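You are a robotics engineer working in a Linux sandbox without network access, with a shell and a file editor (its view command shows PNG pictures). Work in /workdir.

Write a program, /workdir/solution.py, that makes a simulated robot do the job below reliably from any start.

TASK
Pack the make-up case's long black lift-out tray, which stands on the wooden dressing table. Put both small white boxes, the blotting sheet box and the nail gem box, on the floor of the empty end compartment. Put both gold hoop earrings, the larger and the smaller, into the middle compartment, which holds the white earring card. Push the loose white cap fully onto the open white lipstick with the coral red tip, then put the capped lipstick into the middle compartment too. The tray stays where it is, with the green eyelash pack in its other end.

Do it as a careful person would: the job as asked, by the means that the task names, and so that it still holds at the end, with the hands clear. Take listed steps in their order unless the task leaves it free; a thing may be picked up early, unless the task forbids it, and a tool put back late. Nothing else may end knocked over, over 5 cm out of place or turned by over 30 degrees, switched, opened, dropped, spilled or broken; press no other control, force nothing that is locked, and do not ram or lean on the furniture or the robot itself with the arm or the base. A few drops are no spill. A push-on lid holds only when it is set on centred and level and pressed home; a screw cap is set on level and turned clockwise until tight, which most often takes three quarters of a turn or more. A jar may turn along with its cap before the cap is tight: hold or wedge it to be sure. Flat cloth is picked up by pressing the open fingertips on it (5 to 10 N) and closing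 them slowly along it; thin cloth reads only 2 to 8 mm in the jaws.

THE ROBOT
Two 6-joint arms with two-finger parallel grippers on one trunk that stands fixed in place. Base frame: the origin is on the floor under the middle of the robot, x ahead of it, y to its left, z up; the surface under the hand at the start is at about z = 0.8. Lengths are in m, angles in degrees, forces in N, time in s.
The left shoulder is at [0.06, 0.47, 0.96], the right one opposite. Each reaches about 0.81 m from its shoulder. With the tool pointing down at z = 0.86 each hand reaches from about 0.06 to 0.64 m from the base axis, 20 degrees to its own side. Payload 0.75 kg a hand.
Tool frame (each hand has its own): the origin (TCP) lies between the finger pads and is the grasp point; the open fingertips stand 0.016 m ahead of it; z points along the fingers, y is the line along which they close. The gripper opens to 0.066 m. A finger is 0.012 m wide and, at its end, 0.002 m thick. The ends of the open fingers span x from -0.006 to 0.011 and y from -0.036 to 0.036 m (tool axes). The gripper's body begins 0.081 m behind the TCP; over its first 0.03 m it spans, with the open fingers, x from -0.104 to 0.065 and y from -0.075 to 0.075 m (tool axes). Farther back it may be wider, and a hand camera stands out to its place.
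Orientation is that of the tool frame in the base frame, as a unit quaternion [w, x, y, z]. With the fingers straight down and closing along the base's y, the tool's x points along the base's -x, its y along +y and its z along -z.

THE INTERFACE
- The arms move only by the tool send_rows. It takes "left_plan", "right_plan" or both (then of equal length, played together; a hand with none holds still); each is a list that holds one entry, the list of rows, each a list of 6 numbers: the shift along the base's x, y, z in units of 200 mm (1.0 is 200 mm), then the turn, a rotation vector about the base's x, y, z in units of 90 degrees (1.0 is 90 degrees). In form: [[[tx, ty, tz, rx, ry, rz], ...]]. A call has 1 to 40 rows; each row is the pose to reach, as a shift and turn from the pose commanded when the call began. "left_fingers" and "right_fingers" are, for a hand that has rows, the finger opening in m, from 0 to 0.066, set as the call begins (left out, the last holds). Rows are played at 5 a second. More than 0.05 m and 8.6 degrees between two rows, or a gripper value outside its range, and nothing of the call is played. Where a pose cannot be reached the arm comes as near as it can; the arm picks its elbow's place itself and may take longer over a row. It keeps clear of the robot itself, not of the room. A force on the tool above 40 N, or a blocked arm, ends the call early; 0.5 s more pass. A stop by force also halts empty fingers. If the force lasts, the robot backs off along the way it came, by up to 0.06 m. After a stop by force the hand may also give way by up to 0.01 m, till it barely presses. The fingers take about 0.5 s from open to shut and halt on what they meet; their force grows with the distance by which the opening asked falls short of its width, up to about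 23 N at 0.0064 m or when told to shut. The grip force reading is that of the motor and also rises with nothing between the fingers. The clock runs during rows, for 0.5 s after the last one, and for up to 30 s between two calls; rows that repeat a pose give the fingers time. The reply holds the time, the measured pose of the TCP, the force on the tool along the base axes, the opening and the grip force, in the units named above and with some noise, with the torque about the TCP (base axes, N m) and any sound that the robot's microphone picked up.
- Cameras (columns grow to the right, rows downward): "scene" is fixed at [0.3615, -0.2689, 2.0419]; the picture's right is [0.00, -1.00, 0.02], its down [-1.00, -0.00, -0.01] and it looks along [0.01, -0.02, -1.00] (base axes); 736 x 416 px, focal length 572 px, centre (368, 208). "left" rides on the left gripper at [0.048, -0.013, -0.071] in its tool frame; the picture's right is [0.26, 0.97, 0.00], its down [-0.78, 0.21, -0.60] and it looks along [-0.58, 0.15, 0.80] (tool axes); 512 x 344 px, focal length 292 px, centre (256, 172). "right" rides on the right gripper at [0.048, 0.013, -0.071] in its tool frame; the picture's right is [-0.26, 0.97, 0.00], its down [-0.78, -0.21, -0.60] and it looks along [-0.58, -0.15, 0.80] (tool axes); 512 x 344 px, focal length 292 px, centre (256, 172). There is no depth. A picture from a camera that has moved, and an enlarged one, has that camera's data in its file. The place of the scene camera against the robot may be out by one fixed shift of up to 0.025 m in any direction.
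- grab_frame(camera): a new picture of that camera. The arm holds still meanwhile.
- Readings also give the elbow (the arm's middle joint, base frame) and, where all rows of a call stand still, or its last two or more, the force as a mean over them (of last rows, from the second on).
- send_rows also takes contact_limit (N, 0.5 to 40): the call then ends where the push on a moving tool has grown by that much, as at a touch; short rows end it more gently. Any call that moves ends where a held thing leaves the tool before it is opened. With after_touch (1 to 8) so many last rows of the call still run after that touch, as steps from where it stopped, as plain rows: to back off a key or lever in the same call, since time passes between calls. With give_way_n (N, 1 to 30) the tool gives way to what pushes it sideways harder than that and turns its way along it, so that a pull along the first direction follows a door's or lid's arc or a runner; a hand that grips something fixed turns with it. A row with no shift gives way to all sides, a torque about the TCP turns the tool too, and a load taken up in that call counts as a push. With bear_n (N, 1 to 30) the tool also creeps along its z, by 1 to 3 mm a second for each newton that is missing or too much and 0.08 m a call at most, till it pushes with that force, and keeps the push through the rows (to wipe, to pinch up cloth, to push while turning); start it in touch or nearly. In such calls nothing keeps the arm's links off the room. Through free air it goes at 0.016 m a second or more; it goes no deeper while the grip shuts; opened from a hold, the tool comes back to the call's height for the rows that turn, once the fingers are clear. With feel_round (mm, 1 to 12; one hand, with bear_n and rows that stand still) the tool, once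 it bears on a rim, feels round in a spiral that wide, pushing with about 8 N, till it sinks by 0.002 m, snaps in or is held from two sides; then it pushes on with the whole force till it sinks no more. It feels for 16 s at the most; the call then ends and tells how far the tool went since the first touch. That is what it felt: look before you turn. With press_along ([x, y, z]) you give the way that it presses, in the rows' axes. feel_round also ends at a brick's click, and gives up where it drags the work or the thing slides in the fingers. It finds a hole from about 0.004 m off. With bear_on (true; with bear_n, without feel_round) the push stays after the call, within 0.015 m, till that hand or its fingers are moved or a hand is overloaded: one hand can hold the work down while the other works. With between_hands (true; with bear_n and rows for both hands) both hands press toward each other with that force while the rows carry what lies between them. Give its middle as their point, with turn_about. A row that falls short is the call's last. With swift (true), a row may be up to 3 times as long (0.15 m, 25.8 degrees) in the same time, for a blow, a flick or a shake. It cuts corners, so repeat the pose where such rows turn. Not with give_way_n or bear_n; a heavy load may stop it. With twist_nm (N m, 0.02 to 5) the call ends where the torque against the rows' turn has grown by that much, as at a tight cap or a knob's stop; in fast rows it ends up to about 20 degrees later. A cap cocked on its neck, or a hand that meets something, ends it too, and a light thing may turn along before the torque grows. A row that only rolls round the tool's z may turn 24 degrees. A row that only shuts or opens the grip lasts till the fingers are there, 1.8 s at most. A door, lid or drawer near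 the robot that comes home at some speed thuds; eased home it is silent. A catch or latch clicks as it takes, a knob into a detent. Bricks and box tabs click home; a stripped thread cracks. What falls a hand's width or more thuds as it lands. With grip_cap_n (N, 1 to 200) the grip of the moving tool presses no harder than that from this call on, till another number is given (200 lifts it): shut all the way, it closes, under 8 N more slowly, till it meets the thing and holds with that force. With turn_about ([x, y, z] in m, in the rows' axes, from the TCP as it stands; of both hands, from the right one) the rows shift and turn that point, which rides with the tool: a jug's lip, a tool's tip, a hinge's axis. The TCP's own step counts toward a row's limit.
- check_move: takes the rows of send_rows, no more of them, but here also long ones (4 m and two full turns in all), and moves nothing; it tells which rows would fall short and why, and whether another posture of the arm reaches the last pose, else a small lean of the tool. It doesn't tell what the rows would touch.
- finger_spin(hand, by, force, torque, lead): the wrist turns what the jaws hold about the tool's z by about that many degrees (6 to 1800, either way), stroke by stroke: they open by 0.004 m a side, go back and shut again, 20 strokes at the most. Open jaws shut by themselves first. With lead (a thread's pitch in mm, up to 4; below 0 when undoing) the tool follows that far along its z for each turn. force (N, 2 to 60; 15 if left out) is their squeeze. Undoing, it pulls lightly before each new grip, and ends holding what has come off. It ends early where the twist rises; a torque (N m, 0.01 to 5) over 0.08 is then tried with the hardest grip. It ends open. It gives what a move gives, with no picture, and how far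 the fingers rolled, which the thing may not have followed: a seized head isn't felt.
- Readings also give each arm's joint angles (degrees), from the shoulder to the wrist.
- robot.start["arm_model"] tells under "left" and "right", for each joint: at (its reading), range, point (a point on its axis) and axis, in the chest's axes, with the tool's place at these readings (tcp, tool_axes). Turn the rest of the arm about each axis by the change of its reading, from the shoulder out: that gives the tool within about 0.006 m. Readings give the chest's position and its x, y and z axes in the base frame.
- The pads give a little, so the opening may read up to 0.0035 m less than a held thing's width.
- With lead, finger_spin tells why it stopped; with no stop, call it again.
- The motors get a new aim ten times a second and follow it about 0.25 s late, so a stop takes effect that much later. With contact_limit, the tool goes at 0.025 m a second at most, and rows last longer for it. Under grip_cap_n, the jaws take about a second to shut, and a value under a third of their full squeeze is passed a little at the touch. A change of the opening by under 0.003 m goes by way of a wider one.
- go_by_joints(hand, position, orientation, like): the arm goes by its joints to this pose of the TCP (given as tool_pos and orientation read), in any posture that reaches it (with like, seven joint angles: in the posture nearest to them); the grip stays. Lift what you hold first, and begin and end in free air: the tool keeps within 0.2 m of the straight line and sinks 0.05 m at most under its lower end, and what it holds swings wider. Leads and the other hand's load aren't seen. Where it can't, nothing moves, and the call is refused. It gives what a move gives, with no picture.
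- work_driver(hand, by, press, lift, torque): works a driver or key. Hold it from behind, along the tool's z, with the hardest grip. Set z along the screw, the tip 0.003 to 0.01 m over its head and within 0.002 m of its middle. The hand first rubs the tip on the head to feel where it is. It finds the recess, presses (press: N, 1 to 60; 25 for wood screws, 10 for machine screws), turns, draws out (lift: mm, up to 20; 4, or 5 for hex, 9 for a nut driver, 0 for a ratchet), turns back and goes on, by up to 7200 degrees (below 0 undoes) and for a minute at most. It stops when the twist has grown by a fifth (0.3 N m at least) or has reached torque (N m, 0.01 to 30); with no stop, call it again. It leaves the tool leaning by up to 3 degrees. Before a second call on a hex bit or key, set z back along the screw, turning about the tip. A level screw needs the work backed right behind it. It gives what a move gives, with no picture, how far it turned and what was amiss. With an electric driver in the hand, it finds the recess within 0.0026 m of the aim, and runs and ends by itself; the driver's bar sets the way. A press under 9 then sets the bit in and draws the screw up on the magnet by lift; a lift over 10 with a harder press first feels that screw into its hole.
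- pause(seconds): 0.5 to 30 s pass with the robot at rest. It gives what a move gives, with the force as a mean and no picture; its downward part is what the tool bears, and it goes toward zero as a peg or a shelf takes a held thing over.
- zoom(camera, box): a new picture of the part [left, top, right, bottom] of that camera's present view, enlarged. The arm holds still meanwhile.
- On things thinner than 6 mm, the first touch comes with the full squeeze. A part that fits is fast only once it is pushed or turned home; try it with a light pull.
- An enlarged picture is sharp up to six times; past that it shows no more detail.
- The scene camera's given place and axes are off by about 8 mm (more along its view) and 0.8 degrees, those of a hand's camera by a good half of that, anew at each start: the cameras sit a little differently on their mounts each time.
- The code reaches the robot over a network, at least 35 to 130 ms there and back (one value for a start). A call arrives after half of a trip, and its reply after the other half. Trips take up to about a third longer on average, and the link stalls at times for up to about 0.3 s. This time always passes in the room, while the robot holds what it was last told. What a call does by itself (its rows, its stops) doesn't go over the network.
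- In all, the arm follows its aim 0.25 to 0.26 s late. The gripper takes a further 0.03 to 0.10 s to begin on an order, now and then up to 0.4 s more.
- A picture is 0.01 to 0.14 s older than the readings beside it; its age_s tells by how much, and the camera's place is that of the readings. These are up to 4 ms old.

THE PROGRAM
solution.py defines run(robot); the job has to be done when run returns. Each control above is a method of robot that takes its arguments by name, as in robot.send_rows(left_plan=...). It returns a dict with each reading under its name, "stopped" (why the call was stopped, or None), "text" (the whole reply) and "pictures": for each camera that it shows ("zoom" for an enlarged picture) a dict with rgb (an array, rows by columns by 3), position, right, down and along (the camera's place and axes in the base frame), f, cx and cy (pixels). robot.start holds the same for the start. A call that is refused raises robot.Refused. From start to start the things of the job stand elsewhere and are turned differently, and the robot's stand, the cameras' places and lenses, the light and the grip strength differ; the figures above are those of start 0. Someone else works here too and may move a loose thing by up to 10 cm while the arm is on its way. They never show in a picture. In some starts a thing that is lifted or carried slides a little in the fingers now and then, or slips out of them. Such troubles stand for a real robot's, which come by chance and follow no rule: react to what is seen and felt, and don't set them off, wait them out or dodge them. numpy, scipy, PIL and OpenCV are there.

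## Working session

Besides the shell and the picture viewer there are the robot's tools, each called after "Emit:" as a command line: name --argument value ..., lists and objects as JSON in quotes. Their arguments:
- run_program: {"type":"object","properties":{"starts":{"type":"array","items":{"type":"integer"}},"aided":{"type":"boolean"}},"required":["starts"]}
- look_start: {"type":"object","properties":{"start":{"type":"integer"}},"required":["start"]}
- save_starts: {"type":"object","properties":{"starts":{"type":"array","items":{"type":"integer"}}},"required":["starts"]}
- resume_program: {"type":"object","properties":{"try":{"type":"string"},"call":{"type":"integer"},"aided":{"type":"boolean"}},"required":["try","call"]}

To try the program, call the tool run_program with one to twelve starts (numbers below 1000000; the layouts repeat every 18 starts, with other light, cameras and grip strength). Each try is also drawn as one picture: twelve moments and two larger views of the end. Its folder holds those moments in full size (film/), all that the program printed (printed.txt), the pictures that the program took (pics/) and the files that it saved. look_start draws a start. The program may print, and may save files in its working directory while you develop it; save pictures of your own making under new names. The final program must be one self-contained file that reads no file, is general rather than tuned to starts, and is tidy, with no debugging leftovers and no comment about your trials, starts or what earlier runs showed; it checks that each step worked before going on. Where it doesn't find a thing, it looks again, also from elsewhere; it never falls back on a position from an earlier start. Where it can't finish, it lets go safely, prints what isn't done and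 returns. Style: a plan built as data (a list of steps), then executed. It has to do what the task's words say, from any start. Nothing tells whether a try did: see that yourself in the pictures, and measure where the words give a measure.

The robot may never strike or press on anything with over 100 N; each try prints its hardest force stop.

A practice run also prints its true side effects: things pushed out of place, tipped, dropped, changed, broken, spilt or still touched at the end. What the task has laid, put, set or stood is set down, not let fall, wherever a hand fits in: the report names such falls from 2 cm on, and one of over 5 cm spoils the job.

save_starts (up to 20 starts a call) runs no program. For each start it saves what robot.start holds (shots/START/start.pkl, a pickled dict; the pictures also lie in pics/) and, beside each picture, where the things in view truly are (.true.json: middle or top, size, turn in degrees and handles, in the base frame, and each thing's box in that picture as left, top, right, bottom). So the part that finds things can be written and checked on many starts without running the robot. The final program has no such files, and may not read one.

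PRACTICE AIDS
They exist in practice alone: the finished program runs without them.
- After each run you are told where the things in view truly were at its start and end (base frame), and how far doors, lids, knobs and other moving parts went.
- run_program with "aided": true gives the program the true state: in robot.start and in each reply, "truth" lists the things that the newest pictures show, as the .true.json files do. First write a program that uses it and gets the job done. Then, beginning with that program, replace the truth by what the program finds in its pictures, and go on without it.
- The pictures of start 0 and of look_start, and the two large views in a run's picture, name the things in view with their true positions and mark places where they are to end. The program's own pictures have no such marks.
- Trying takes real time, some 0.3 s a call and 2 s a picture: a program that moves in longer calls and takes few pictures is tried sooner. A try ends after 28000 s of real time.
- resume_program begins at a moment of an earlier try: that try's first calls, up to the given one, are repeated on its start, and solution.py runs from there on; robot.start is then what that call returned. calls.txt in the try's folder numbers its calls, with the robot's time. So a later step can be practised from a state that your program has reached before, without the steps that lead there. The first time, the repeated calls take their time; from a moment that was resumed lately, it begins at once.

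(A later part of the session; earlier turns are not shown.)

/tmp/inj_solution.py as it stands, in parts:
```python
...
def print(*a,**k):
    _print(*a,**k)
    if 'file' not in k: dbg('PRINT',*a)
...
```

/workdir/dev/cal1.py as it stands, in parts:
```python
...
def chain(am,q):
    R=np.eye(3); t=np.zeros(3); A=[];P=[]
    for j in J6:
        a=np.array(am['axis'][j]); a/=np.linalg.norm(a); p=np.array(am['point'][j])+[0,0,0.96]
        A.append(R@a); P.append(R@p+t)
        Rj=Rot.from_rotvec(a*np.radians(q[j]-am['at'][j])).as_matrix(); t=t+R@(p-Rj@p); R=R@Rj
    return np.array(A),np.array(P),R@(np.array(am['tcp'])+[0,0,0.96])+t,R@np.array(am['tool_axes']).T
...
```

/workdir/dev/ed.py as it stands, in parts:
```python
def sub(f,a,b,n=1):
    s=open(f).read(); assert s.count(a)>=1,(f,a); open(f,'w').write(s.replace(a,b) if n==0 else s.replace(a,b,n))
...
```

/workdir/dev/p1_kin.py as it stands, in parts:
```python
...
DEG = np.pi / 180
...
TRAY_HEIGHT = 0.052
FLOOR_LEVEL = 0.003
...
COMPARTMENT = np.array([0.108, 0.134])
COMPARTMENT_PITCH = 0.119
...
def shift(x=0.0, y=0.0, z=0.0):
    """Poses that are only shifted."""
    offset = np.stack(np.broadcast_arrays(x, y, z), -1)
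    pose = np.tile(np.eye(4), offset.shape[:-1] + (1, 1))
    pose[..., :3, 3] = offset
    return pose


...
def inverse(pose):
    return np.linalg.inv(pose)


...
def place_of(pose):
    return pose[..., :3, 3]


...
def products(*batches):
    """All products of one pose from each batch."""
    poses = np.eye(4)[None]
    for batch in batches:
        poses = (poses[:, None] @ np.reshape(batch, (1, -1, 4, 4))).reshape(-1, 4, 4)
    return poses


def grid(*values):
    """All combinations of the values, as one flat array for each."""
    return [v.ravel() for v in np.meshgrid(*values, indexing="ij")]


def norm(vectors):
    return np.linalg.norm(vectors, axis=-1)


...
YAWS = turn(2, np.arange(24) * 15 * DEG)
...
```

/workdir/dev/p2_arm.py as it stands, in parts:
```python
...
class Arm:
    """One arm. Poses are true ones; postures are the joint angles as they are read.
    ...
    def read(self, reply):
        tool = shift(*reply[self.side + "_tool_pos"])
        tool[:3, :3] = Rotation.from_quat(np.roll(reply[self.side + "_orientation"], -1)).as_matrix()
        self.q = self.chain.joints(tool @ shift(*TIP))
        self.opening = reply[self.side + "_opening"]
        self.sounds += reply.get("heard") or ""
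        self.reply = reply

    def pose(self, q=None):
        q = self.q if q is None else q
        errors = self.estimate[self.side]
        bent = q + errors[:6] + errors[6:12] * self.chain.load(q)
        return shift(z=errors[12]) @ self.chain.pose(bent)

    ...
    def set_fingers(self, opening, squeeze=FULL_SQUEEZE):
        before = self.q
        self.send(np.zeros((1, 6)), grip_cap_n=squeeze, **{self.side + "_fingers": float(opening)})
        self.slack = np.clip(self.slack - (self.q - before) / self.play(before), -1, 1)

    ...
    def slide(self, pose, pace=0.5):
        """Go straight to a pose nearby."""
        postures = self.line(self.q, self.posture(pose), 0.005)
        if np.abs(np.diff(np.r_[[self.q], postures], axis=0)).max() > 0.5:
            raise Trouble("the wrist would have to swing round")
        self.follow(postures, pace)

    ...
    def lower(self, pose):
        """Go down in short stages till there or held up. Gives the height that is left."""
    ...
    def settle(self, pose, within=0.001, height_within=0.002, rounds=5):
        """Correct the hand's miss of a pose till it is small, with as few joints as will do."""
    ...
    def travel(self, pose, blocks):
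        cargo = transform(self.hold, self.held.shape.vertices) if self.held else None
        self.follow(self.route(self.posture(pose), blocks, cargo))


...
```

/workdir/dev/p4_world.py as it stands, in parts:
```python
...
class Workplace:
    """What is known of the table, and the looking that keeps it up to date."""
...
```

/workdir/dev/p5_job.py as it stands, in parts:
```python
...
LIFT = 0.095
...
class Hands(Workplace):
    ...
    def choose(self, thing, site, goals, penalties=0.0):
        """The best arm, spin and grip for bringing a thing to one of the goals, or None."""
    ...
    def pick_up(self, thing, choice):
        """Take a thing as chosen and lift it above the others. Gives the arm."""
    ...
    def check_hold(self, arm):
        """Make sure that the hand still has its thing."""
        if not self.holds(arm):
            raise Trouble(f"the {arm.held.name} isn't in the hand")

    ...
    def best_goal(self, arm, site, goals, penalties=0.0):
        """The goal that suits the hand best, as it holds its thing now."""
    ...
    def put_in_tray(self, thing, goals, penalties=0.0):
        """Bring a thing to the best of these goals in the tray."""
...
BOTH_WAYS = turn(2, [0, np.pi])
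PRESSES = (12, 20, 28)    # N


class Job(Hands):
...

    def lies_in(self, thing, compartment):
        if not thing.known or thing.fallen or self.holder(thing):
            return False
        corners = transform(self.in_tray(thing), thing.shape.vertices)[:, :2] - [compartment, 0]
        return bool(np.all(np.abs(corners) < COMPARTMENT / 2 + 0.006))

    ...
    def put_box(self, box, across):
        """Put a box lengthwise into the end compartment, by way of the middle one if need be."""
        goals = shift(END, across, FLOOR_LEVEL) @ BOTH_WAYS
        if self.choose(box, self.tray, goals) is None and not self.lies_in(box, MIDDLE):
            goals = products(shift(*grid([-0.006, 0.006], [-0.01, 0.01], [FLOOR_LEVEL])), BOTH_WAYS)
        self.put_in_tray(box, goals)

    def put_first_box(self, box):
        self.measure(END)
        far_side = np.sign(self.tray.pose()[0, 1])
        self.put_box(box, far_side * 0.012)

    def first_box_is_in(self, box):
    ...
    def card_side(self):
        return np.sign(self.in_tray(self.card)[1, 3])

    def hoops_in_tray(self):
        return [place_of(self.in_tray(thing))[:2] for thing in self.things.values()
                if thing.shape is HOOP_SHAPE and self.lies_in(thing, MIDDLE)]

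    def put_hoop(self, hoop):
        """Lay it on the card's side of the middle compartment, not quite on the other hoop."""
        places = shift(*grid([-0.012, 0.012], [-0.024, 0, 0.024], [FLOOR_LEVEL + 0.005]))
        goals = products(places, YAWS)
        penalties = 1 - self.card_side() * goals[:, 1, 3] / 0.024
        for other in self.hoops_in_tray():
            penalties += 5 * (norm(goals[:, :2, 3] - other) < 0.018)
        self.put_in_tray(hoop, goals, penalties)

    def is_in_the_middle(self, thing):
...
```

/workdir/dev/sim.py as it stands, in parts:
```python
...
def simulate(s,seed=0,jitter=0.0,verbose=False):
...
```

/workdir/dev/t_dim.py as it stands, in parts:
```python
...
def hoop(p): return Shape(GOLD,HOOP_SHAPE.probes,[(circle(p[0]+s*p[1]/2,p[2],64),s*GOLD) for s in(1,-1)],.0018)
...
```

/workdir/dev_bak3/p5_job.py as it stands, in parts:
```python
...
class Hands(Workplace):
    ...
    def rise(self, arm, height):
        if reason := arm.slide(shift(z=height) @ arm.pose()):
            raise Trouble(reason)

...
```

View /tmp/s.png

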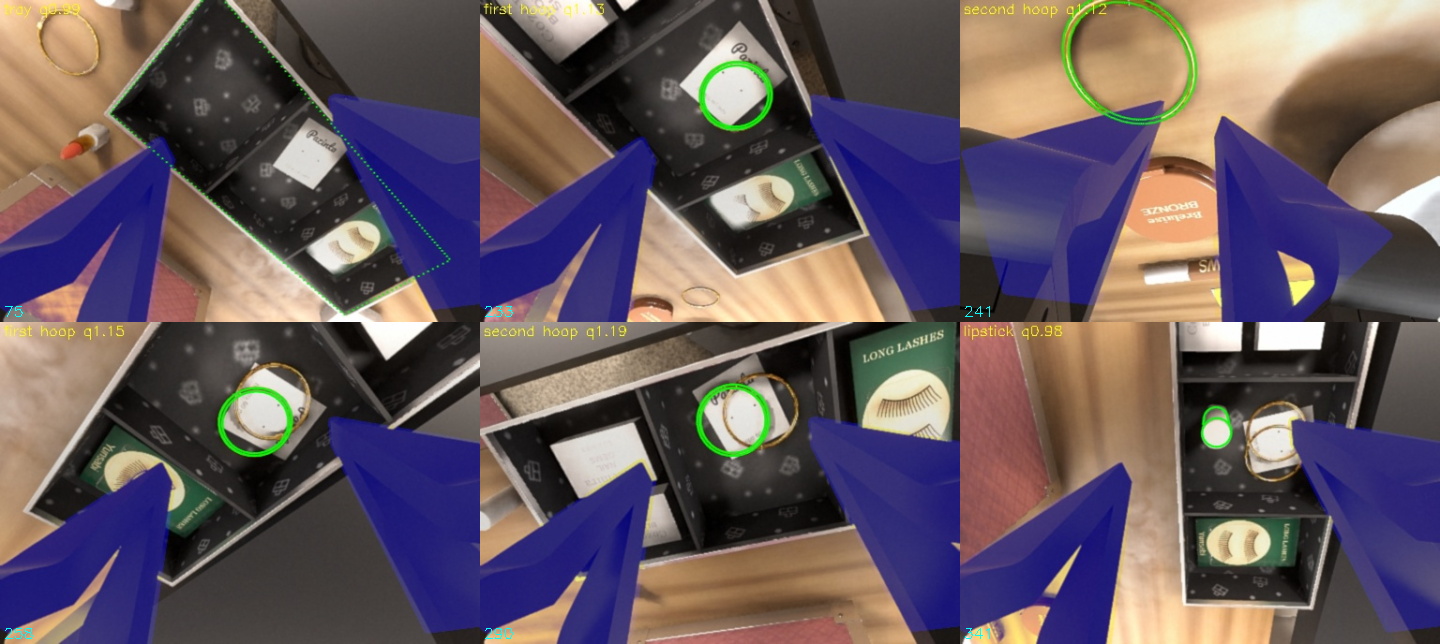

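```bash
cd /workdir/dev; cat sim.py; cat /tmp/simroute.py; cat fake.py; cat truth.py
```

```text
"""logic-level simulation: perfect kinematics, truth instead of vision"""
from off import *
import off
exec(open('/workdir/dev/p5_job.py').read())
from truth import *
from fake import Fake
NAMES=dict(zip(['first box','second box','first hoop','second hoop','cap','lipstick'],['blotting sheet box','nail gem box','hoop60','hoop62','lipstick cap','lipstick']))
def simulate(s,seed=0,jitter=0.0,verbose=False):
    rng=np.random.default_rng(seed); T=layout(s); rob=Fake(s); log=[]
    Arm.PLAY=np.full(6,1e-6); Arm.PLAY_BY_LOAD=Arm.SAG_BY_LOAD=np.zeros(6); Arm.learn_play=lambda *a: None
    names=dict(NAMES)
    if seed%2: names['first box'],names['second box']=names['second box'],names['first box']
    if seed//2%2: names['first hoop'],names['second hoop']=names['second hoop'],names['first hoop']
    true={n:tpose(T[t]) for n,t in names.items()}; tray=tpose(T['lift-out tray']); true['tray']=tray; true['earring card']=tpose(T.get('earring card',T['lift-out tray']),FLOOR)
    case=tpose(T['case'])@shift(z=.2275)
    if jitter:
        n=list(names)[rng.integers(6)]
        for _ in range(100):
            a=rng.uniform(0,7); p=shift(jitter*np.cos(a),jitter*np.sin(a))@true[n]; r=.045 if 'box' in n else .03 if 'hoop' in n else .012
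            if Block(tray,np.r_[TRAY_OUTER,.1]).distance(place_of(p))>r+.01 and Block(case,CASE).distance(place_of(p))>r+.01 and p[0,3]>T['lipstick cap']['centre'][0]-.06+r and all(norm(place_of(p)-place_of(true[m]))>r+.05 for m in names if m!=n): true[n]=p; log.append('moved %s to %s'%(n,place_of(p)[:2])); break
    class J(Job):
        def find_tray(j):
            j.case=case; j.tray.assume(tray,.001)
            for a in j.arms: j.park(a)
        def place_case(j): pass
        def study_fingers(j,*a): return True
        def study_card(j,arm,shun): j.card.assume(true['earring card'],.001); j.go_and_see([arm],*j.top_views(MIDDLE,[.2])); return [(arm.first_picture,arm.q)]
        def spot(j,thing,pic,place,*a): return Sighting(true[thing.name],None,1,1)
        def leads(j,thing): yield place_of(true[thing.name])
        def holds(j,arm): return True
        def note_slide(j,arm): pass
        def note_loss(j,arm): t=arm.held; Job.note_loss(j,arm); true[t.name]=t.pose()
        def push_box_aside(j,b): Job.push_box_aside(j,b); true[b.name]=shift(*rng.normal(0,.0007,2))@b.pose()
        def pick_up(j,t,c):
            if c: log.append('%s%.0f'%(c[0].side[0],lean_of(c[2])/DEG))
            j.w=GRASPS[t.shape].width; return Job.pick_up(j,t,c)
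    j=J(rob)
    for st in PLAN: st.action=getattr(J,st.action.__name__)
    def observe(t,pic,*a,**k): return not (t.shape is LIPSTICK_SHAPE and any('snap' in a.sounds for a in j.arms))
    Thing.observe=observe
    def setf(a,o,*q): a.opening_=max(o,getattr(j,'w',0)) if o==0 else o; a.opening=a.opening_; rob.r=dict(rob.r); rob.r[a.side+'_opening']=a.opening
    Arm.set_fingers=setf
    def press(a,f): a.sounds='snap'
    Arm.press=press
    G=globals(); G['print']=lambda *a: log.append(' '.join(map(str,a))); G['Job_']=Job
    t0=time.time(); j.get_ready(); log.append('ready '+''.join(a.side[0] for a in j.ready_arms)); ok=not execute(j,PLAN)
    for a in j.arms: j.park(a)
    del G['print']; print(s,seed,'OK' if ok else 'FAIL','t=%.0f'%rob.t,'cpu %.0f'%(time.time()-t0),' | '.join(l[:120] for l in log),flush=True)
if __name__=='__main__':
    for s in eval(sys.argv[1]):
        for seed in eval(sys.argv[2]): simulate(s,seed,float(sys.argv[3]) if len(sys.argv)>3 else 0)
import sys; sys.path.insert(0,'/workdir/dev')
src=open('/workdir/dev/sim.py').read().split("if __name__")[0]
exec(src)
_r=Arm.route; OUT=[]
def route(a,goal,blocks,cargo):
    p=_r(a,goal,blocks,cargo)
    if a.held:
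        c=place_of(a.chain.pose(np.r_[[a.q],p])@a.hold); edge=blocks[1].pose[0,3]-.452
        OUT.append('%s edge%.0f/%.0f top%.0f len%.0f/%.0f'%(a.held.name.replace('first ','1').replace('second ','2'),(c[:,0].min()-edge)*1e3,(min(c[0,0],c[-1,0])-edge)*1e3,(c[:,2].max()-.8)*1e3,norm(np.diff(c,axis=0)).sum()*1e3,norm(c[-1]-c[0])*1e3))
    return p
Arm.route=route
for s in eval(sys.argv[1]):
    OUT.clear(); simulate(s,0); print('    ',' | '.join(o for o in OUT if not o.startswith('cap') or 1 and float(o.split('len')[1].split('/')[0])>100))
"""crude kinematic stand-in robot for smoke tests (no pictures of its own)"""
import pickle,json,numpy as np
from scipy.spatial.transform import Rotation as R
class Fake:
    class Refused(Exception): pass
    def __init__(s,n):
        s.start=pickle.load(open(f'/workdir/shots/{n}/start.pkl','rb')); s.start['truth']=sum([json.load(open(f'/workdir/shots/{n}/pics/000_{c}.true.json'))['things'] for c in('scene','left','right')],[]); s.r=dict(s.start); s.t=0
    def send_rows(s,**k):
        for h in('left','right'):
            if h+'_plan' in k:
                rows=np.array(k[h+'_plan'][0]); d=np.diff(np.r_[np.zeros((1,6)),rows],axis=0); assert len(rows)<=40 and np.linalg.norm(d[:,:3],axis=1).max()<.25 and np.linalg.norm(d[:,3:],axis=1).max()<8.6/90
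                s.r=dict(s.r); s.r[h+'_tool_pos']=list(np.array(s.r[h+'_tool_pos'])+rows[-1,:3]*.2); s.t+=len(rows)*.2+.6; s.r['time']=s.t
                s.r[h+'_orientation']=list(np.roll((R.from_rotvec(rows[-1,3:]*np.pi/2)*R.from_quat(np.roll(s.r[h+'_orientation'],-1))).as_quat(),1))
        return s.r
    def grab_frame(s,camera): return dict(stopped=None,pictures=s.start['pictures'])
    def zoom(s,camera,box): return dict(stopped=None,pictures={'zoom':s.start['pictures'][camera]})
import json,pickle,numpy as np
def layout(s):
    T={}
    for c in ('scene','left','right'):
        for x in json.load(open(f'/workdir/shots/{s}/pics/000_{c}.true.json'))['things']:
            n=x['name']
            if n=='hoop earring': n='hoop%d'%round(x['size'][0]*1000)
            T[n]=x
    if 'lipstick cap' not in T: 
        l=T['make-up case left latch']['centre']; T['lipstick cap']={'centre':[l[0]-.262,l[1]-.166,.823],'yaw':0}
    c=T['lipstick cap']['centre']; T['case']={'centre':[c[0]+.402,c[1]+.168,.965],'yaw':0}
    return T
def start(s): return pickle.load(open(f'/workdir/shots/{s}/start.pkl','rb'))
```

```bash
cd /workdir/dev; python - <<'E'
import cv2,numpy as np,glob
ims=[]
for s in range(18):
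    f=glob.glob(f'/workdir/shots/{s}/pics/*scene.png')
    im=cv2.imread(f[0])[30:330,:]; im=cv2.resize(im,(600,245),interpolation=cv2.INTER_AREA); cv2.putText(im,str(s),(3,20),0,.7,(0,255,255),2); ims.append(im)
cv2.imwrite('/tmp/s.png',np.vstack([np.hstack(ims[i:i+3]) for i in range(0,18,3)]))
E
```

```text
(no output)
```

View /tmp/s.png

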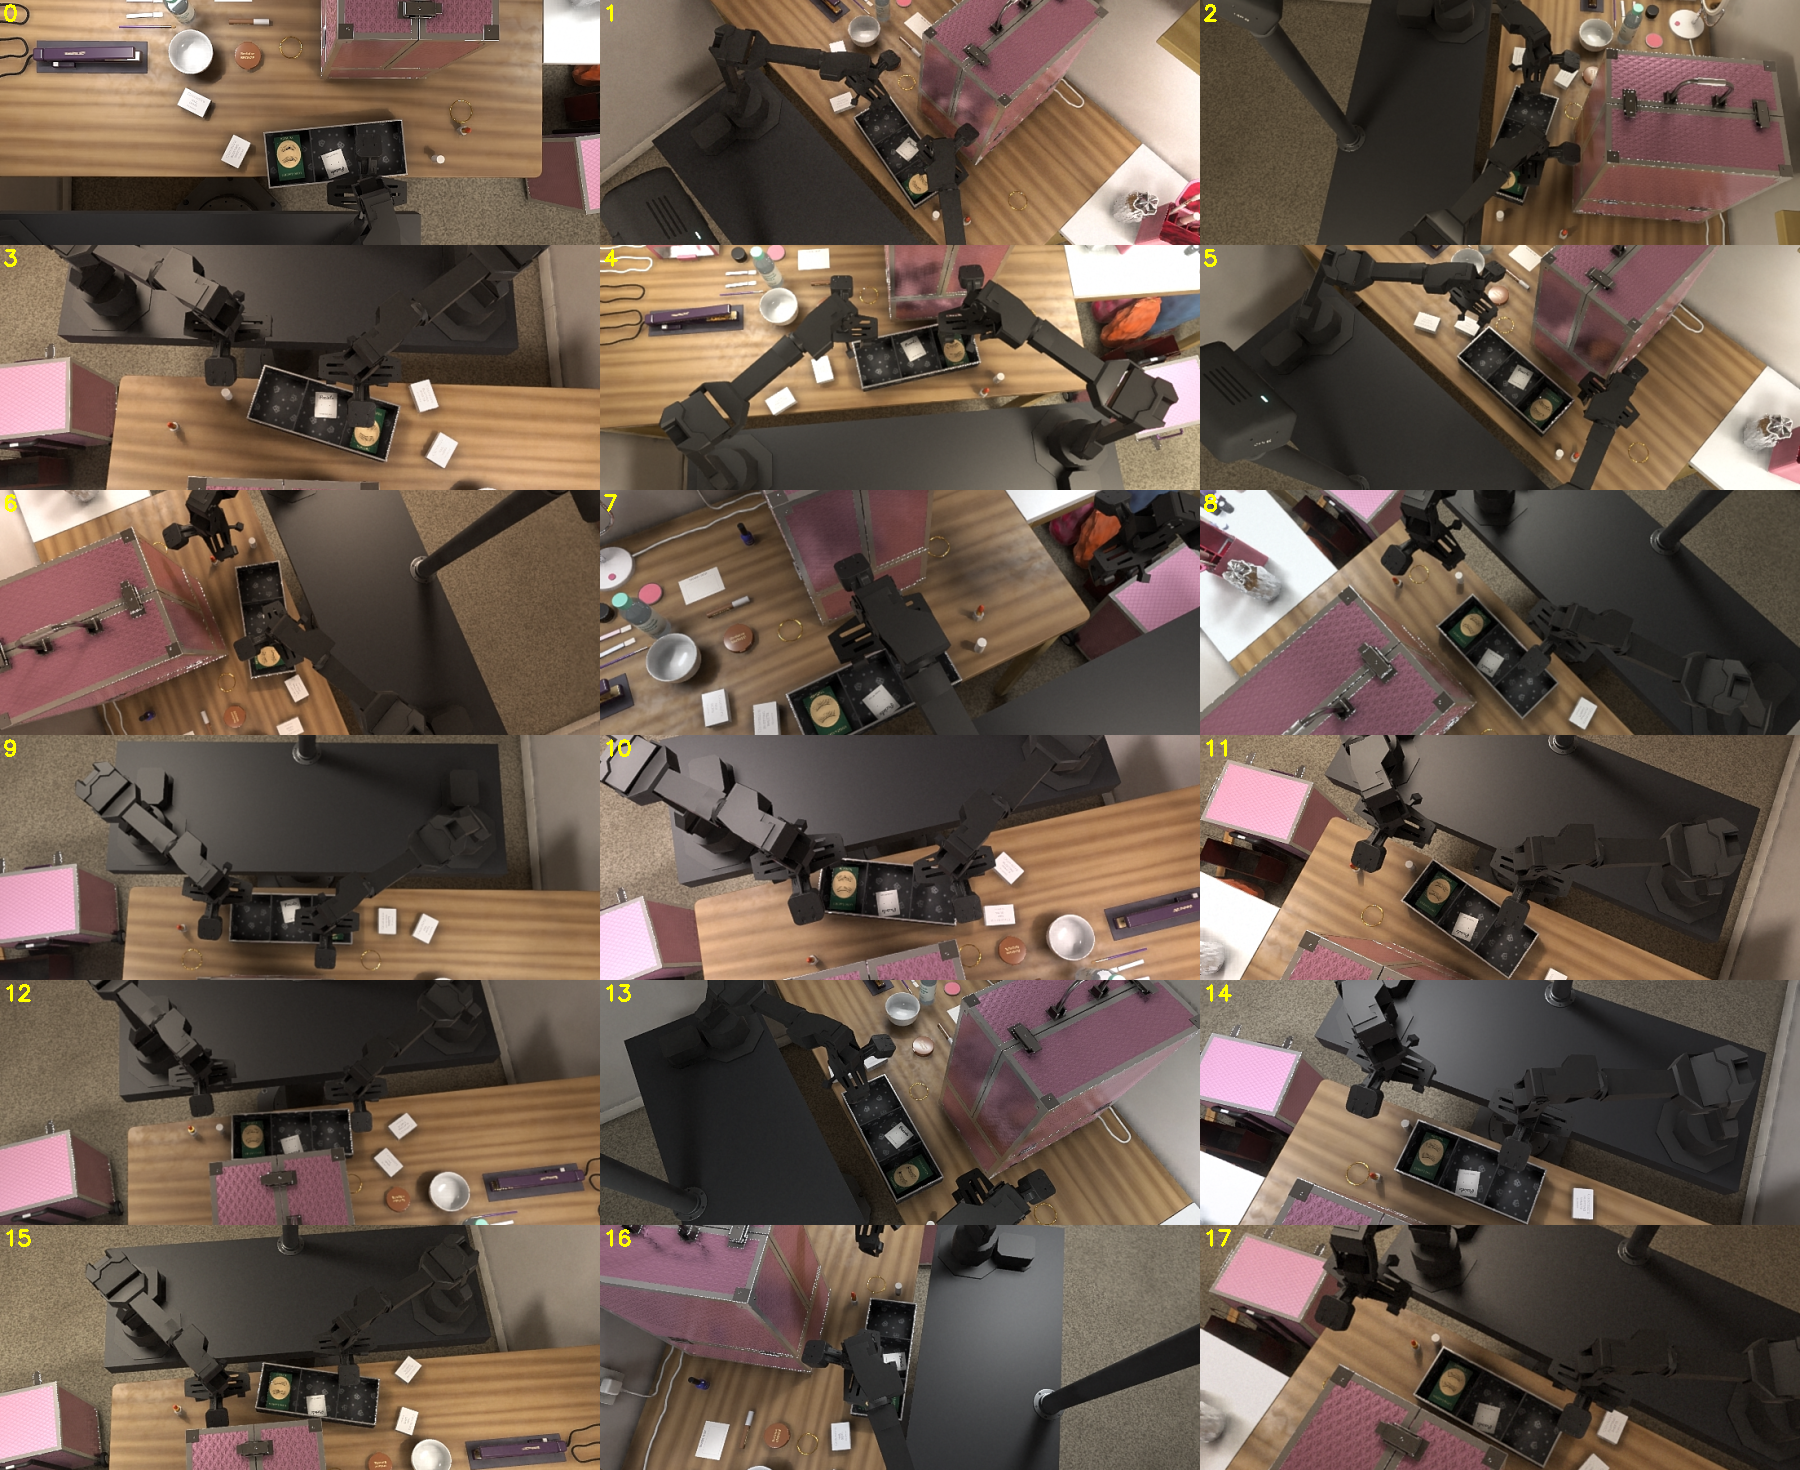

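```bash
cd /workdir/dev; sed -n 140,346p p3_see.py; cat ed.py; cat off.py
```

```text
    @property
    def quality(self):
        return self.matched * min(1.0, self.in_view / 0.5)


class Picture:
    """A picture in which shapes are sought.

    `locate` gives its camera's pose as now known, and the doubt is that of the camera's height.
    """

    random = np.random.default_rng(0)

    def __init__(self, camera, data, locate, doubt=0.015):
        self.camera, self.locate, self.doubt = camera, locate, doubt
        self.rgb = cv2.GaussianBlur(data["rgb"].astype(np.float32), (0, 0), 0.6)
        self.focal, self.centre = data["f"], np.array([data["cx"], data["cy"]]) - 0.5
        self.size = np.array(self.rgb.shape[1::-1])
        self.hidden = np.zeros(self.rgb.shape[:2], np.uint8)
        self.blocks = []

    def pixels(self, points):
        """Where points in the camera's frame appear."""
        return self.centre + self.focal * points[..., :2] / np.maximum(points[..., 2:], 1e-3)

    def seen_from(self, poses):
        return inverse(self.locate()) @ poses

    def hide(self, pose, vertices):
        """Ignore what lies behind a convex body."""
        points = transform(self.seen_from(pose), vertices)
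        hull = cv2.convexHull(self.pixels(points[points[:, 2] > 0.005]).round().astype(np.int32))
        cv2.fillConvexPoly(self.hidden, hull, 1)
        cv2.polylines(self.hidden, [hull], True, 1, int(self.focal / 45))

    def sample(self, image, pixels):
        """The image's values at the pixels; not a number where nothing is seen."""
        image = image.astype(np.float32)
        image[self.hidden > 0] = np.nan
        where = np.clip(pixels, -9, 9999).astype(np.float32).reshape(len(pixels), -1, 2)
        values = cv2.remap(image, where, None, cv2.INTER_LINEAR, borderValue=(np.nan,) * 4)
        return values.reshape(pixels.shape[:-1] + image.shape[2:])

    def tint(self, colour):
        return np.log(self.rgb + 10) @ colour

    def tint_at(self, colour, points):
        pixels = self.pixels(transform(inverse(self.locate()), points))
        return self.sample(self.tint(colour), pixels)

    def shows(self, points, cameras=None):
        """Whether points are in plain view, from this camera's pose or from each of others."""
        cameras = self.locate()[None] if cameras is None else cameras
        shown = self.sample(self.hidden, self.pixels(transform(inverse(cameras), points))) == 0
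        for block in self.blocks:
            shown &= ~block.cuts(place_of(cameras)[:, None], points)
        return shown

    def scores(self, shape, poses):
        """For each pose, the share of the shape's probes that see what they should."""
        tint, probes, scores = self.tint(shape.colour), shape.probes.astype(np.float32), []
        for batch in np.array_split(self.seen_from(poses).astype(np.float32), 1 + len(poses) // 4000):
            pixels = self.pixels(transform(batch, probes.reshape(-1, 3)))
            values = self.sample(tint, pixels).reshape(len(batch), *probes.shape[:2])
            contrast = np.nan_to_num(values[..., 0] - values[..., 1:].max(-1))
            scores.append(np.clip(contrast, -0.3, 1).mean(1))
        return np.concatenate(scores)

    def scan(self, shape, low, high, z=TABLE, count=4):
        """The likeliest upright poses of a shape between two corners, well apart."""
        x, y = grid(*(np.arange(a, b, shape.step) for a, b in zip(low, high)))
        middle = np.c_[x, y, np.full(len(x), z + shape.probes[..., 2].mean())]
        pixels = self.pixels(transform(inverse(self.locate()), middle))
        keep = np.all(np.abs(pixels - self.size / 2) < self.size / 2, -1)
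        if not keep.any():
            return []
        places = shift(x[keep], y[keep], z)
        scores = np.array([self.scores(shape, places @ turn(2, yaw)) for yaw in shape.yaws])
        yaws, scores, poses = shape.yaws[scores.argmax(0)], scores.max(0), []
        while len(poses) < count and scores.max() > 0.15:
            best = scores.argmax()
            poses.append(places[best] @ turn(2, yaws[best]))
            scores[norm(place_of(places) - place_of(places[best])) < 6 * shape.step] = 0
        return poses

    def home_in(self, shape, pose, spread):
        """The pose that suits the probes best; the spread's columns are its likely errors."""
        best = np.zeros((1, spread.shape[1]))
        for scale, kept in ((1.4, 20), (0.6, 10), (0.3, 5), (0.15, 2), (0.07, 1)):
            steps = scale * self.random.standard_normal((1500 // len(best), *best.shape))
            tries = np.concatenate([best, *(best + steps)])
            scores = self.scores(shape, pose @ twist(tries @ spread.T))
            best = tries[np.argsort(0.004 * norm(tries) ** 2 - scores)[:kept]]
        return best[0]

    def outline(self, shape, pose):
        """Points on the shape's outline, with their outward normals in the picture and colours."""
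        parts, local = [], self.seen_from(pose)
        for vertices, colour in shape.solids:
            vertices = vertices[transform(local, vertices)[:, 2] > 0.02]
            if colour is None or len(vertices) < 3:
                continue
            corners = self.pixels(transform(local, vertices)).astype(np.float32)
            order = cv2.convexHull(corners, returnPoints=False)[:, 0]
            corners, loop = corners[order], vertices[np.r_[order, order[0]]]
            normals = (np.roll(corners, -1, 0) - corners)[:, ::-1] * [1, -1]
            lengths = norm(normals) + 1e-9
            normals /= lengths[:, None]
            for index, (points, *rest) in enumerate(parts):
                offsets = self.pixels(transform(local, points))[:, None] - corners
                clear = (offsets * normals).sum(-1).max(-1) > 1.5
                parts[index] = [column[clear] for column in (points, *rest)]
            way = np.r_[0, np.cumsum(lengths)] * norm(transform(local, vertices).mean(0)) / self.focal
            marks = np.arange(shape.step / 4, way[-1], shape.step / 2)
            points = np.stack([np.interp(marks, way, column) for column in loop.T], -1)
            parts.append([points, normals[np.searchsorted(way, marks) - 1],
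                          np.tile(colour, (len(points), 1))])
        return [np.concatenate(column) for column in zip(*parts)] or [np.zeros((0, n)) for n in (3, 2, 3)]

    def edges(self, pixels, normals, colours, reach):
        """The best edge along each normal, whether it could be looked for, and whether it is there."""
        steps = np.arange(-int(2 * reach) - 5, int(2 * reach) + 6) / 2
        profiles = self.sample(self.rgb, pixels[:, None] + steps[:, None] * normals[:, None])
        in_view = ~np.isnan(profiles[:, np.abs(steps) <= 2]).any((1, 2))
        changes = np.nan_to_num(np.log((profiles[:, 2:-8] + 10) / (profiles[:, 8:-2] + 10)))
        drops = np.where(colours.any(-1)[:, None], (changes * colours[:, None]).sum(-1),
                         ANY_CHANGE * norm(changes))
        best = (np.tanh(drops / 3) * (1 - 0.4 * (steps[5:-5] / reach) ** 2)).argmax(1)
        rows, near = np.arange(len(best))[:, None], best[:, None] + np.arange(1, 9)
        steepness = np.nan_to_num(norm(np.diff(profiles, axis=1))[rows, near]) ** 3 + 1e-9
        offsets = ((steps[near] + 0.25) * steepness).sum(1) / steepness.sum(1)
        return pixels + offsets[:, None] * normals, in_view, in_view & (drops[rows[:, 0], best] > 0.6)

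    def fit(self, shape, pose, spread, guess=None):
        """Fit the shape's outline to the picture's edges, with the pose and spread as the prior."""
        size, local = spread.shape[1], self.seen_from(pose)
        x = np.zeros(size) if guess is None else guess
        nudges = np.r_[np.zeros((1, size)), 1e-3 * np.eye(size)]
        step = shape.step * self.focal / norm(place_of(local))
        for reach in np.maximum(step * np.array([1.3, 0.7, 0.3]), [3, 2.5, 2]):
            now = pose @ twist(spread @ x)
            points, normals, colours = self.outline(shape, now)
            if not len(points):
                return Sighting(now, spread @ spread.T)
            pixels = self.pixels(transform(self.seen_from(now), points))
            edges, in_view, found = self.edges(pixels, normals, colours, reach)
            for block in self.blocks:
                in_view &= ~block.cuts(place_of(self.locate()), transform(now, points))
            for _ in range(4):
                moved = self.pixels(transform(local @ twist((x + nudges) @ spread.T), points))
                misses = ((moved - edges) * normals).sum(-1)
                slopes = (misses[1:] - misses[0]) / 1e-3
                weights = (found & in_view) / (1 + (3 * misses[0] / reach) ** 2)
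                stiffness = (slopes * weights) @ slopes.T + np.eye(size)
                x = x - np.linalg.solve(stiffness, (slopes * weights) @ misses[0] + x)
        matched = found & in_view & (np.abs(misses[0]) < max(1.0, 0.6 * reach))
        return Sighting(pose @ twist(spread @ x), spread @ inverse(stiffness) @ spread.T,
                        in_view.mean(), matched.sum() / max(1, in_view.sum()) / (1 - shape.glare),
                        norm(x))

    def track(self, shape, pose, spread):
        """Find a shape that is known to be near a pose."""
        return self.fit(shape, pose, spread, self.home_in(shape, pose, spread))

    def find(self, shape, low, high, z=TABLE):
        """Sightings of an upright shape between two corners, the best first."""
        aside, tilt = 2 * shape.step + self.doubt, 2 * self.doubt
        spread = np.diag([aside, aside, self.doubt, tilt, tilt, 0.2 * (len(shape.yaws) > 1)])
        sightings = [self.fit(shape, pose, spread) for pose in self.scan(shape, low, high, z)]
        return sorted(sightings, key=lambda sighting: -sighting.quality)

    def find_case(self):
        """The middle of the case whose silhouette best covers what is pink, and how well it does."""
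        pixels = np.stack(grid(*(np.arange(2, size, 4) for size in self.size)), -1)
        tint = self.sample(cv2.GaussianBlur(self.tint(PINK), (0, 0), 1.5), pixels)
        pink = np.nan_to_num(np.clip(2 * (tint - np.nanmedian(tint) - 0.6), -1, 1))
        camera = self.locate()
        ends = transform(camera, np.c_[(pixels - self.centre) / self.focal, np.ones(len(pixels))] * 3)

        def middle(x, y, yaw):
            return shift(x, y, TABLE + CASE[2] / 2) @ turn(2, yaw)

        def covered(values):
            return pink[Block(middle(*values), CASE - CASE_FRAME).cuts(place_of(camera), ends)]

        best = differential_evolution(lambda values: -covered(values).sum(),
                                      [(0.55, 0.9), (-0.7, 0.7), (-0.3, 0.3)],
                                      popsize=10, tol=0.002, polish=False, seed=self.random)
        return middle(*best.x), np.mean(covered(best.x))


def find_tumbled(pictures, shape, place, allowed):
    """The pose round a place, at any height and tilt, that suits all the pictures best."""
    random, reach = Picture.random, 0.07
    x, y, rise, heading, tilt, yaw = random.uniform(
        [-reach, -reach, 0, 0, -0.1, 0], [reach, reach, 1, 2 * np.pi, 1.4, 2 * np.pi], (400000, 6)).T
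    lowest = np.sin(tilt) * shape.size[1] / 2
    height = TABLE + lowest + rise * (TRAY_HEIGHT + 0.003 - lowest)
    poses = shift(place[0] + x, place[1] + y, height) @ turn(2, heading) @ turn(0, tilt) @ turn(2, yaw)
    spread = shape.step * np.r_[1, 1, 2, np.full(3, 3 / shape.size[1])]
    for kept, scale in ((600, 1.5), (200, 1), (60, 0.6), (20, 0.3), (5, 0.15), (1, 0)):
        poses = poses[allowed(place_of(poses))]
        scores = sum(picture.scores(shape, poses) for picture in pictures)
        poses = poses[np.argsort(-scores)[:kept]]
        steps = scale * spread * random.standard_normal((kept * 60, 6))
        poses = np.r_[poses, np.repeat(poses, 60, 0) @ twist(steps)]
    return poses[0]
def sub(f,a,b,n=1):
    s=open(f).read(); assert s.count(a)>=1,(f,a); open(f,'w').write(s.replace(a,b) if n==0 else s.replace(a,b,n))
def between(f,a,b,new):
    s=open(f).read(); i=s.index(a); j=s.index(b,i+1) if b else len(s); open(f,'w').write(s[:i]+new+s[j:])
"""offline helpers: load parts, replay logged pictures"""
from scipy.optimize import least_squares
import sys,pickle,time,glob; sys.path.insert(0,'/workdir/dev')
exec(''.join(open(f'/workdir/dev/{p}.py').read() for p in('p1_kin','p2_arm','p3_see','p4_world')))
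np.set_printoptions(precision=2,suppress=True,linewidth=190)
def tname(t): return t['name'] if t['name']!='hoop earring' else 'hoop%d'%round(t['size'][0]*1000)
def tpose(t,z=TABLE): return shift(t['centre'][0],t['centre'][1],z)@turn(2,t['yaw']*DEG)
def loadrun(run):
    L=pickle.load(open(f'/workdir/runs/{run}/log.pkl','rb')); T={}; P=[]; tag=''; last=L[0][2]
    for n,k,r,*_ in L:
        for t in r.get('truth',[]): T.setdefault(tname(t),t)
        if n=='tag': tag=k
        if 'left_opening' in r: last=r
        if n in('grab_frame','zoom'): P.append((tag,k['camera'],n=='zoom',list(r['pictures'].values())[0],last))
    class R: start=L[0][2]
    return R,T,P
def draw(pic,shape,pose,im=None,col=(0,255,0)):
    if im is None:
        im=pic.rgb.clip(0,255).astype('u1')[...,::-1].copy(); im[pic.hidden>0,0]=120
    pts=pic.outline(shape,pose)[0] if shape.solids else shape.probes.mean(1)
    for u in pic.pixels(transform(pic.seen_from(pose),pts)):
        if abs(u).max()<5000: cv2.circle(im,(int(u[0]*16),int(u[1]*16)),8,col,-1,cv2.LINE_AA,4)
    return im
def sheet(ims,n,name='/tmp/m1.png',size=(512,344)):
    ims=[cv2.resize(i,size,interpolation=cv2.INTER_AREA) for i in ims]; ims+=[ims[0]*0]*(-len(ims)%n)
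    cv2.imwrite(name,np.vstack([np.hstack(ims[i:i+n]) for i in range(0,len(ims),n)]))
def handpic(arm,data,opening=None):
    q=arm.chain.joints(camera_pose(data)@inverse(arm.given_mount))
    p=Picture(arm.side,data,lambda: arm.pose(q)@arm.mount()); p.q=q
    if opening is not None:
        for sd in(1,-1): p.hide(arm.pose(q),finger_body(opening,sd,[0,.06]))
    return p
def scenepic(est,data):
    g=camera_pose(data); return Picture('scene',data,lambda: g@twist(est['scene']))
def fitfingers(a,D):
    pic=Picture(a.side,dict(D[0],rgb=np.max([d['rgb'] for d in D],0)),a.mount); N=np.diag(np.r_[[.0001]*3,[.1*DEG]*3]**2); pr=lambda: inverse(a.mount())
    for i in range(3):
        s=pic.track(fingers_shape(OPEN),np.eye(4),np.linalg.cholesky(a.estimate.doubt(pr,[a.side],N)))
        if s.matched>.6: a.estimate.update(pr,[a.side],N,pic.seen_from(s.pose),s.covariance); return
    print('no fingers')
SH={'blotting sheet box':BOX_SHAPE,'nail gem box':BOX_SHAPE,'hoop60':HOOP_SHAPE,'hoop62':HOOP_SHAPE,'lipstick cap':CAP_SHAPE,'lipstick':LIPSTICK_SHAPE}
def calib(run,h,n=8,verbose=True):
    R,T,P=loadrun(run); est=Filter(); a=Arm(R,h,est); D=[p[3] for p in P if p[1]==h and p[0] in('cal','') and not p[2]][:n]
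    if len(D)<6: return None
    tray=Thing('tray',TRAY_SHAPE,est); card=Thing('card',CARD_SHAPE,est); tray.assume(tpose(T['lift-out tray']),.02); card.assume(tpose(T['earring card'],TABLE+.003),.02)
    fitfingers(a,D); out=''
    for d in D:
        pic=handpic(a,d,OPEN); b=inverse(tray.pose())@a.pose(pic.q); ok=tray.observe(pic); pic.blocks=tray_walls(tray.pose()); ok2=card.observe(pic)
        out+=' %.2f/%.2f:%.1f'%(tray.sighting.quality,card.sighting.quality,norm(difference(b,inverse(tray.pose())@a.pose(pic.q))[:3])*1e3)
    if verbose: print(run,h,out)
    return a,tray,card,T,P
def logpics(run):
    L=pickle.load(open(f'/workdir/runs/{run}/log.pkl','rb')); P={}
    for i,(n,k,r) in enumerate(L):
        if n in('grab_frame','zoom'):
            d=dict(list(r['pictures'].values())[0]); d['rgb']=cv2.imdecode(d['rgb'],1)[...,::-1].copy(); d['camera']=k['camera']; d['meta']=k.get('meta'); d['truth']=r.get('truth'); P[i]=d
    return P
def metapic(d,hide_held=False):
    m=d['meta']; p=Picture(d['camera'],d,lambda: m['cam'],.002)
    for sd in(1,-1): p.hide(m['hand'],finger_body(m['opening'],sd,[0,.06]))
    p.blocks=tray_walls(m['things']['tray']@shift(z=-TRIM_HEIGHT/2)); return p
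```

```bash
cd /workdir/dev; python - <<'E'
from ed import *
f='p5_job.py'
sub(f,'''    def put_hoop(self, hoop):
        """Lay it on the card's side of the middle compartment, not quite on the other hoop."""
        places = shift(*grid([-0.012, 0.012], [-0.024, 0, 0.024], [FLOOR_LEVEL + 0.005]))
        goals = products(places, YAWS)
        penalties = 1 - self.card_side() * goals[:, 1, 3] / 0.024
        for other in self.hoops_in_tray():
            penalties += 5 * (norm(goals[:, :2, 3] - other) < 0.018)
        self.put_in_tray(hoop, goals, penalties)
''','''    def take_deeper(self, arm):
        """Rest a hoop where a divider meets the back wall, and take it farther up the fingers.

        On the table only their very ends get at its wire, and these lose it at the least slide.
        """
        places = shift([-COMPARTMENT_PITCH / 2, COMPARTMENT_PITCH / 2],
                       self.back_side() * (COMPARTMENT[1] / 2 - 0.009), TRAY_HEIGHT - HOOP_DEPTH)
        rests = products(places, YAWS)
        ways = norm(place_of(self.tray.pose() @ rests) - place_of(arm.pose()))
        rest = self.best_goal(arm, self.tray, rests, ways / 0.02)
        deep = self.tray.pose() @ rest @ inverse(arm.hold)
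        self.travel(arm, shift(z=HOOP_DEPTH + LIFT - TRAY_HEIGHT) @ deep)
        arm.slide(shift(z=HOOP_DEPTH + 0.008) @ deep)
        arm.settle(shift(z=HOOP_DEPTH + 0.008) @ deep, 0.002)
        arm.lower(shift(z=HOOP_DEPTH) @ deep)
        self.check_hold(arm)
        arm.set_fingers(0.008)
        arm.lower(deep)
        arm.set_fingers(0)
        arm.hold = arm.hold @ shift(z=HOOP_DEPTH)
        arm.rise(HOOP_DEPTH + 0.008)
        self.check_hold(arm)

    def put_hoop(self, hoop):
        """Lay it on the card's side of the middle compartment, not quite on the other hoop."""
        places = shift(*grid([-0.012, 0.012], [-0.024, 0, 0.024], [FLOOR_LEVEL + 0.004]))
        goals = products(places, YAWS)
        penalties = 1 - self.card_side() * goals[:, 1, 3] / 0.024
        for other in self.hoops_in_tray():
            penalties += 5 * (norm(goals[:, :2, 3] - other) < 0.018)
        self.take_deeper(self.pick_up(hoop, self.choose(hoop, self.tray, goals, penalties)))
        self.put_in_tray(hoop, shift(z=HOOP_DEPTH) @ goals, penalties)
''')
sub(f,'''        far_side = np.sign(self.tray.pose()[0, 1])
        self.put_box(box, far_side * 0.012)
''','''        self.put_box(box, self.back_side() * 0.012)
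''')
sub(f,'''    def lies_in(self, thing, compartment):''','''    def back_side(self):
        return np.sign(self.tray.pose()[0, 1])

    def lies_in(self, thing, compartment):''')
sub(f,"PRESSES = (12, 20, 28)    # N\n","PRESSES = (12, 20, 28)    # N\nHOOP_DEPTH = 0.012\n")
E
cat > /tmp/simroute.py <<'E'
import sys; sys.path.insert(0,'/workdir/dev')
src=open('/workdir/dev/sim.py').read().split("if __name__")[0]
exec(src)
_r=Arm.route; OUT=[]; JJ=[]
_i=Workplace.__init__
def init(s,r): _i(s,r); JJ[:]=[s]
Workplace.__init__=init
def route(a,goal,blocks,cargo):
    p=_r(a,goal,blocks,cargo)
    if a.held and 'hoop' in a.held.name:
        c=place_of(inverse(JJ[0].tray.pose())@a.chain.pose(np.r_[[a.q],p])@a.hold)
        t=np.linspace(0,len(c)-1,len(c)*10); c=np.stack([np.interp(t,np.arange(len(c)),k) for k in c.T],-1); d=np.r_[0,norm(np.diff(c,axis=0))]
        ins=abs(c[:,1])<.067; P=place_of(inverse(JJ[0].tray.pose())@a.chain.pose(p[-1]))
        OUT.append('%s len%.0f mid%.0f oth%.0f top%.0f turn%.0f P(%.0f,%.0f)'%(a.held.name[0],d.sum()*1e3,d[ins&(abs(c[:,0])<.055)].sum()*1e3,d[ins&(abs(c[:,0])>.064)&(abs(c[:,0])<.175)].sum()*1e3,c[:,2].max()*1e3,abs(p[-1]-a.q)[5]/DEG,abs(P[0])*1e3,P[1]*JJ[0].back_side()*1e3))
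    return p
Arm.route=route
for s in eval(sys.argv[1]):
    OUT.clear(); simulate(s,0); print('    ',' | '.join(OUT))
E
(python /tmp/simroute.py 'range(0,9)' > /tmp/a.txt 2>&1 &  python /tmp/simroute.py 'range(9,18)' > /tmp/b.txt 2>&1; wait); cat /tmp/a.txt /tmp/b.txt | cut -c1-260
```

```text
0 0 OK t=244 cpu 10 ready r | r0 | r15 | r15 | r0 | r0
     f len373 mid0 oth134 top116 turn189 P(39,38) | f len104 mid94 oth0 top114 turn40 P(16,-24) | s len554 mid159 oth115 top114 turn73 P(35,44) | s len104 mid95 oth0 top114 turn42 P(16,-24)
1 0 OK t=252 cpu 9 ready lr | l0 | l0 | l0 | r5 | r0
     f len266 mid0 oth112 top114 turn127 P(59,30) | f len90 mid84 oth0 top114 turn23 P(2,-0) | s len608 mid0 oth30 top114 turn84 P(84,44) | s len90 mid84 oth0 top114 turn40 P(2,-0)
2 0 OK t=269 cpu 12 ready lr | l0 | l0 | l10 | r0 | r15
     f len400 mid0 oth113 top117 turn283 P(87,51) | f len76 mid70 oth0 top114 turn110 P(2,-0) | s len689 mid0 oth19 top114 turn134 P(84,44) | s len72 mid67 oth0 top114 turn67 P(12,-4)
3 0 OK t=298 cpu 11 ready lr | l5 | l0 | l0 | r25 | r0 | While trying to put the capped lipstick into the middle compartment: the hand can't bring the lipstick to its place. | r20
     f len227 mid0 oth103 top114 turn88 P(59,30) | f len119 mid114 oth0 top114 turn97 P(15,-17) | s len424 mid0 oth19 top112 turn50 P(52,85) | s len117 mid110 oth0 top114 turn33 P(12,4)
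4 0 OK t=259 cpu 10 ready lr | l10 | l0 | l25 | r0 | r0
     f len469 mid0 oth110 top120 turn256 P(32,51) | f len72 mid66 oth0 top114 turn15 P(12,10) | s len665 mid111 oth137 top114 turn86 P(40,38) | s len90 mid86 oth0 top114 turn75 P(2,-0)
5 0 OK t=237 cpu 9 ready lr | l0 | l0 | l20 | r0 | r0
     f len157 mid0 oth39 top112 turn49 P(59,30) | f len72 mid66 oth0 top114 turn45 P(2,-0) | s len469 mid0 oth120 top114 turn42 P(60,30) | s len72 mid66 oth0 top114 turn38 P(2,-0)
6 0 OK t=355 cpu 17 ready lr | l5 | r0 | l5 | r0 | l10 | While trying to put the first hoop into the middle compartment: the hand can't bring the first hoop to its place. | l10 | r0 | r10
     f len0 mid0 oth0 top95 turn0 P(210,165) | f len201 mid0 oth100 top113 turn11 P(60,30) | f len151 mid146 oth0 top114 turn251 P(16,-24) | s len450 mid0 oth19 top114 turn89 P(84,44) | s len105 mid99 oth0 top114 turn97 P(19,3)
7 0 OK t=248 cpu 8 ready l | l0 | l0 | l5 | l20 | l0
     f len197 mid0 oth4 top114 turn26 P(84,44) | f len117 mid110 oth0 top114 turn6 P(15,-31) | s len618 mid0 oth111 top115 turn171 P(40,38) | s len119 mid106 oth0 top114 turn82 P(26,0)
8 0 OK t=243 cpu 8 ready lr | l5 | l0 | l30 | r0 | r0
     f len179 mid0 oth13 top111 turn41 P(60,30) | f len101 mid95 oth0 top114 turn15 P(12,-28) | s len311 mid0 oth115 top114 turn56 P(60,30) | s len72 mid66 oth0 top114 turn37 P(2,-0)
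9 0 OK t=314 cpu 13 ready lr | l5 | r0 | l5 | r0 | l0 | r0 | r0
     f len234 mid0 oth70 top114 turn145 P(59,30) | f len119 mid114 oth0 top114 turn98 P(15,-17) | s len419 mid0 oth113 top114 turn153 P(35,44) | s len124 mid101 oth0 top114 turn141 P(5,3)
10 0 OK t=261 cpu 9 ready lr | l0 | l0 | l10 | r0 | r25
     f len240 mid0 oth142 top113 turn3 P(60,30) | f len72 mid66 oth0 top114 turn7 P(12,-4) | s len548 mid0 oth124 top114 turn151 P(84,44) | s len72 mid67 oth0 top114 turn69 P(12,-4)
11 0 OK t=249 cpu 8 ready lr | l0 | l0 | l20 | r0 | r0
     f len228 mid0 oth108 top113 turn75 P(84,44) | f len90 mid85 oth0 top114 turn27 P(16,24) | s len241 mid0 oth27 top114 turn22 P(84,44) | s len90 mid85 oth0 top114 turn54 P(5,-3)
12 0 OK t=270 cpu 10 ready lr | l0 | l0 | l15 | r15 | r0
     f len171 mid0 oth22 top113 turn12 P(59,30) | f len72 mid66 oth0 top114 turn25 P(5,-3) | s len542 mid0 oth90 top118 turn261 P(87,51) | s len74 mid69 oth0 top114 turn88 P(5,-3)
13 0 OK t=258 cpu 11 ready lr | l0 | l0 | l15 | r0 | r0
     f len100 mid0 oth0 top95 turn4 P(59,30) | f len72 mid66 oth0 top114 turn25 P(5,-3) | s len636 mid0 oth107 top114 turn88 P(84,44) | s len73 mid68 oth0 top114 turn86 P(5,-3)
14 0 OK t=249 cpu 11 ready lr | l0 | l0 | l10 | r5 | r10
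     f len189 mid0 oth84 top113 turn2 P(80,38) | f len72 mid67 oth0 top114 turn55 P(12,-4) | s len232 mid0 oth112 top113 turn35 P(84,44) | s len74 mid69 oth0 top114 turn103 P(2,-0)
15 0 OK t=270 cpu 12 ready lr | l5 | l0 | l25 | r0 | r0
     f len326 mid0 oth64 top120 turn260 P(32,51) | f len72 mid66 oth0 top114 turn22 P(16,24) | s len641 mid0 oth55 top114 turn215 P(84,44) | s len72 mid67 oth0 top114 turn52 P(19,-3)
16 0 OK t=304 cpu 11 ready lr | l5 | r0 | l5 | r0 | l5 | r0 | r10
     f len248 mid0 oth11 top95 turn97 P(84,44) | f len117 mid112 oth0 top114 turn70 P(8,-4) | s len198 mid0 oth57 top114 turn53 P(84,44) | s len117 mid111 oth0 top114 turn64 P(8,-4)
17 0 OK t=265 cpu 10 ready lr | l10 | l5 | l30 | r0 | r0
     f len163 mid0 oth25 top112 turn21 P(59,30) | f len101 mid95 oth0 top114 turn15 P(12,-28) | s len537 mid0 oth113 top114 turn110 P(84,44) | s len74 mid69 oth0 top114 turn102 P(2,-0)
```

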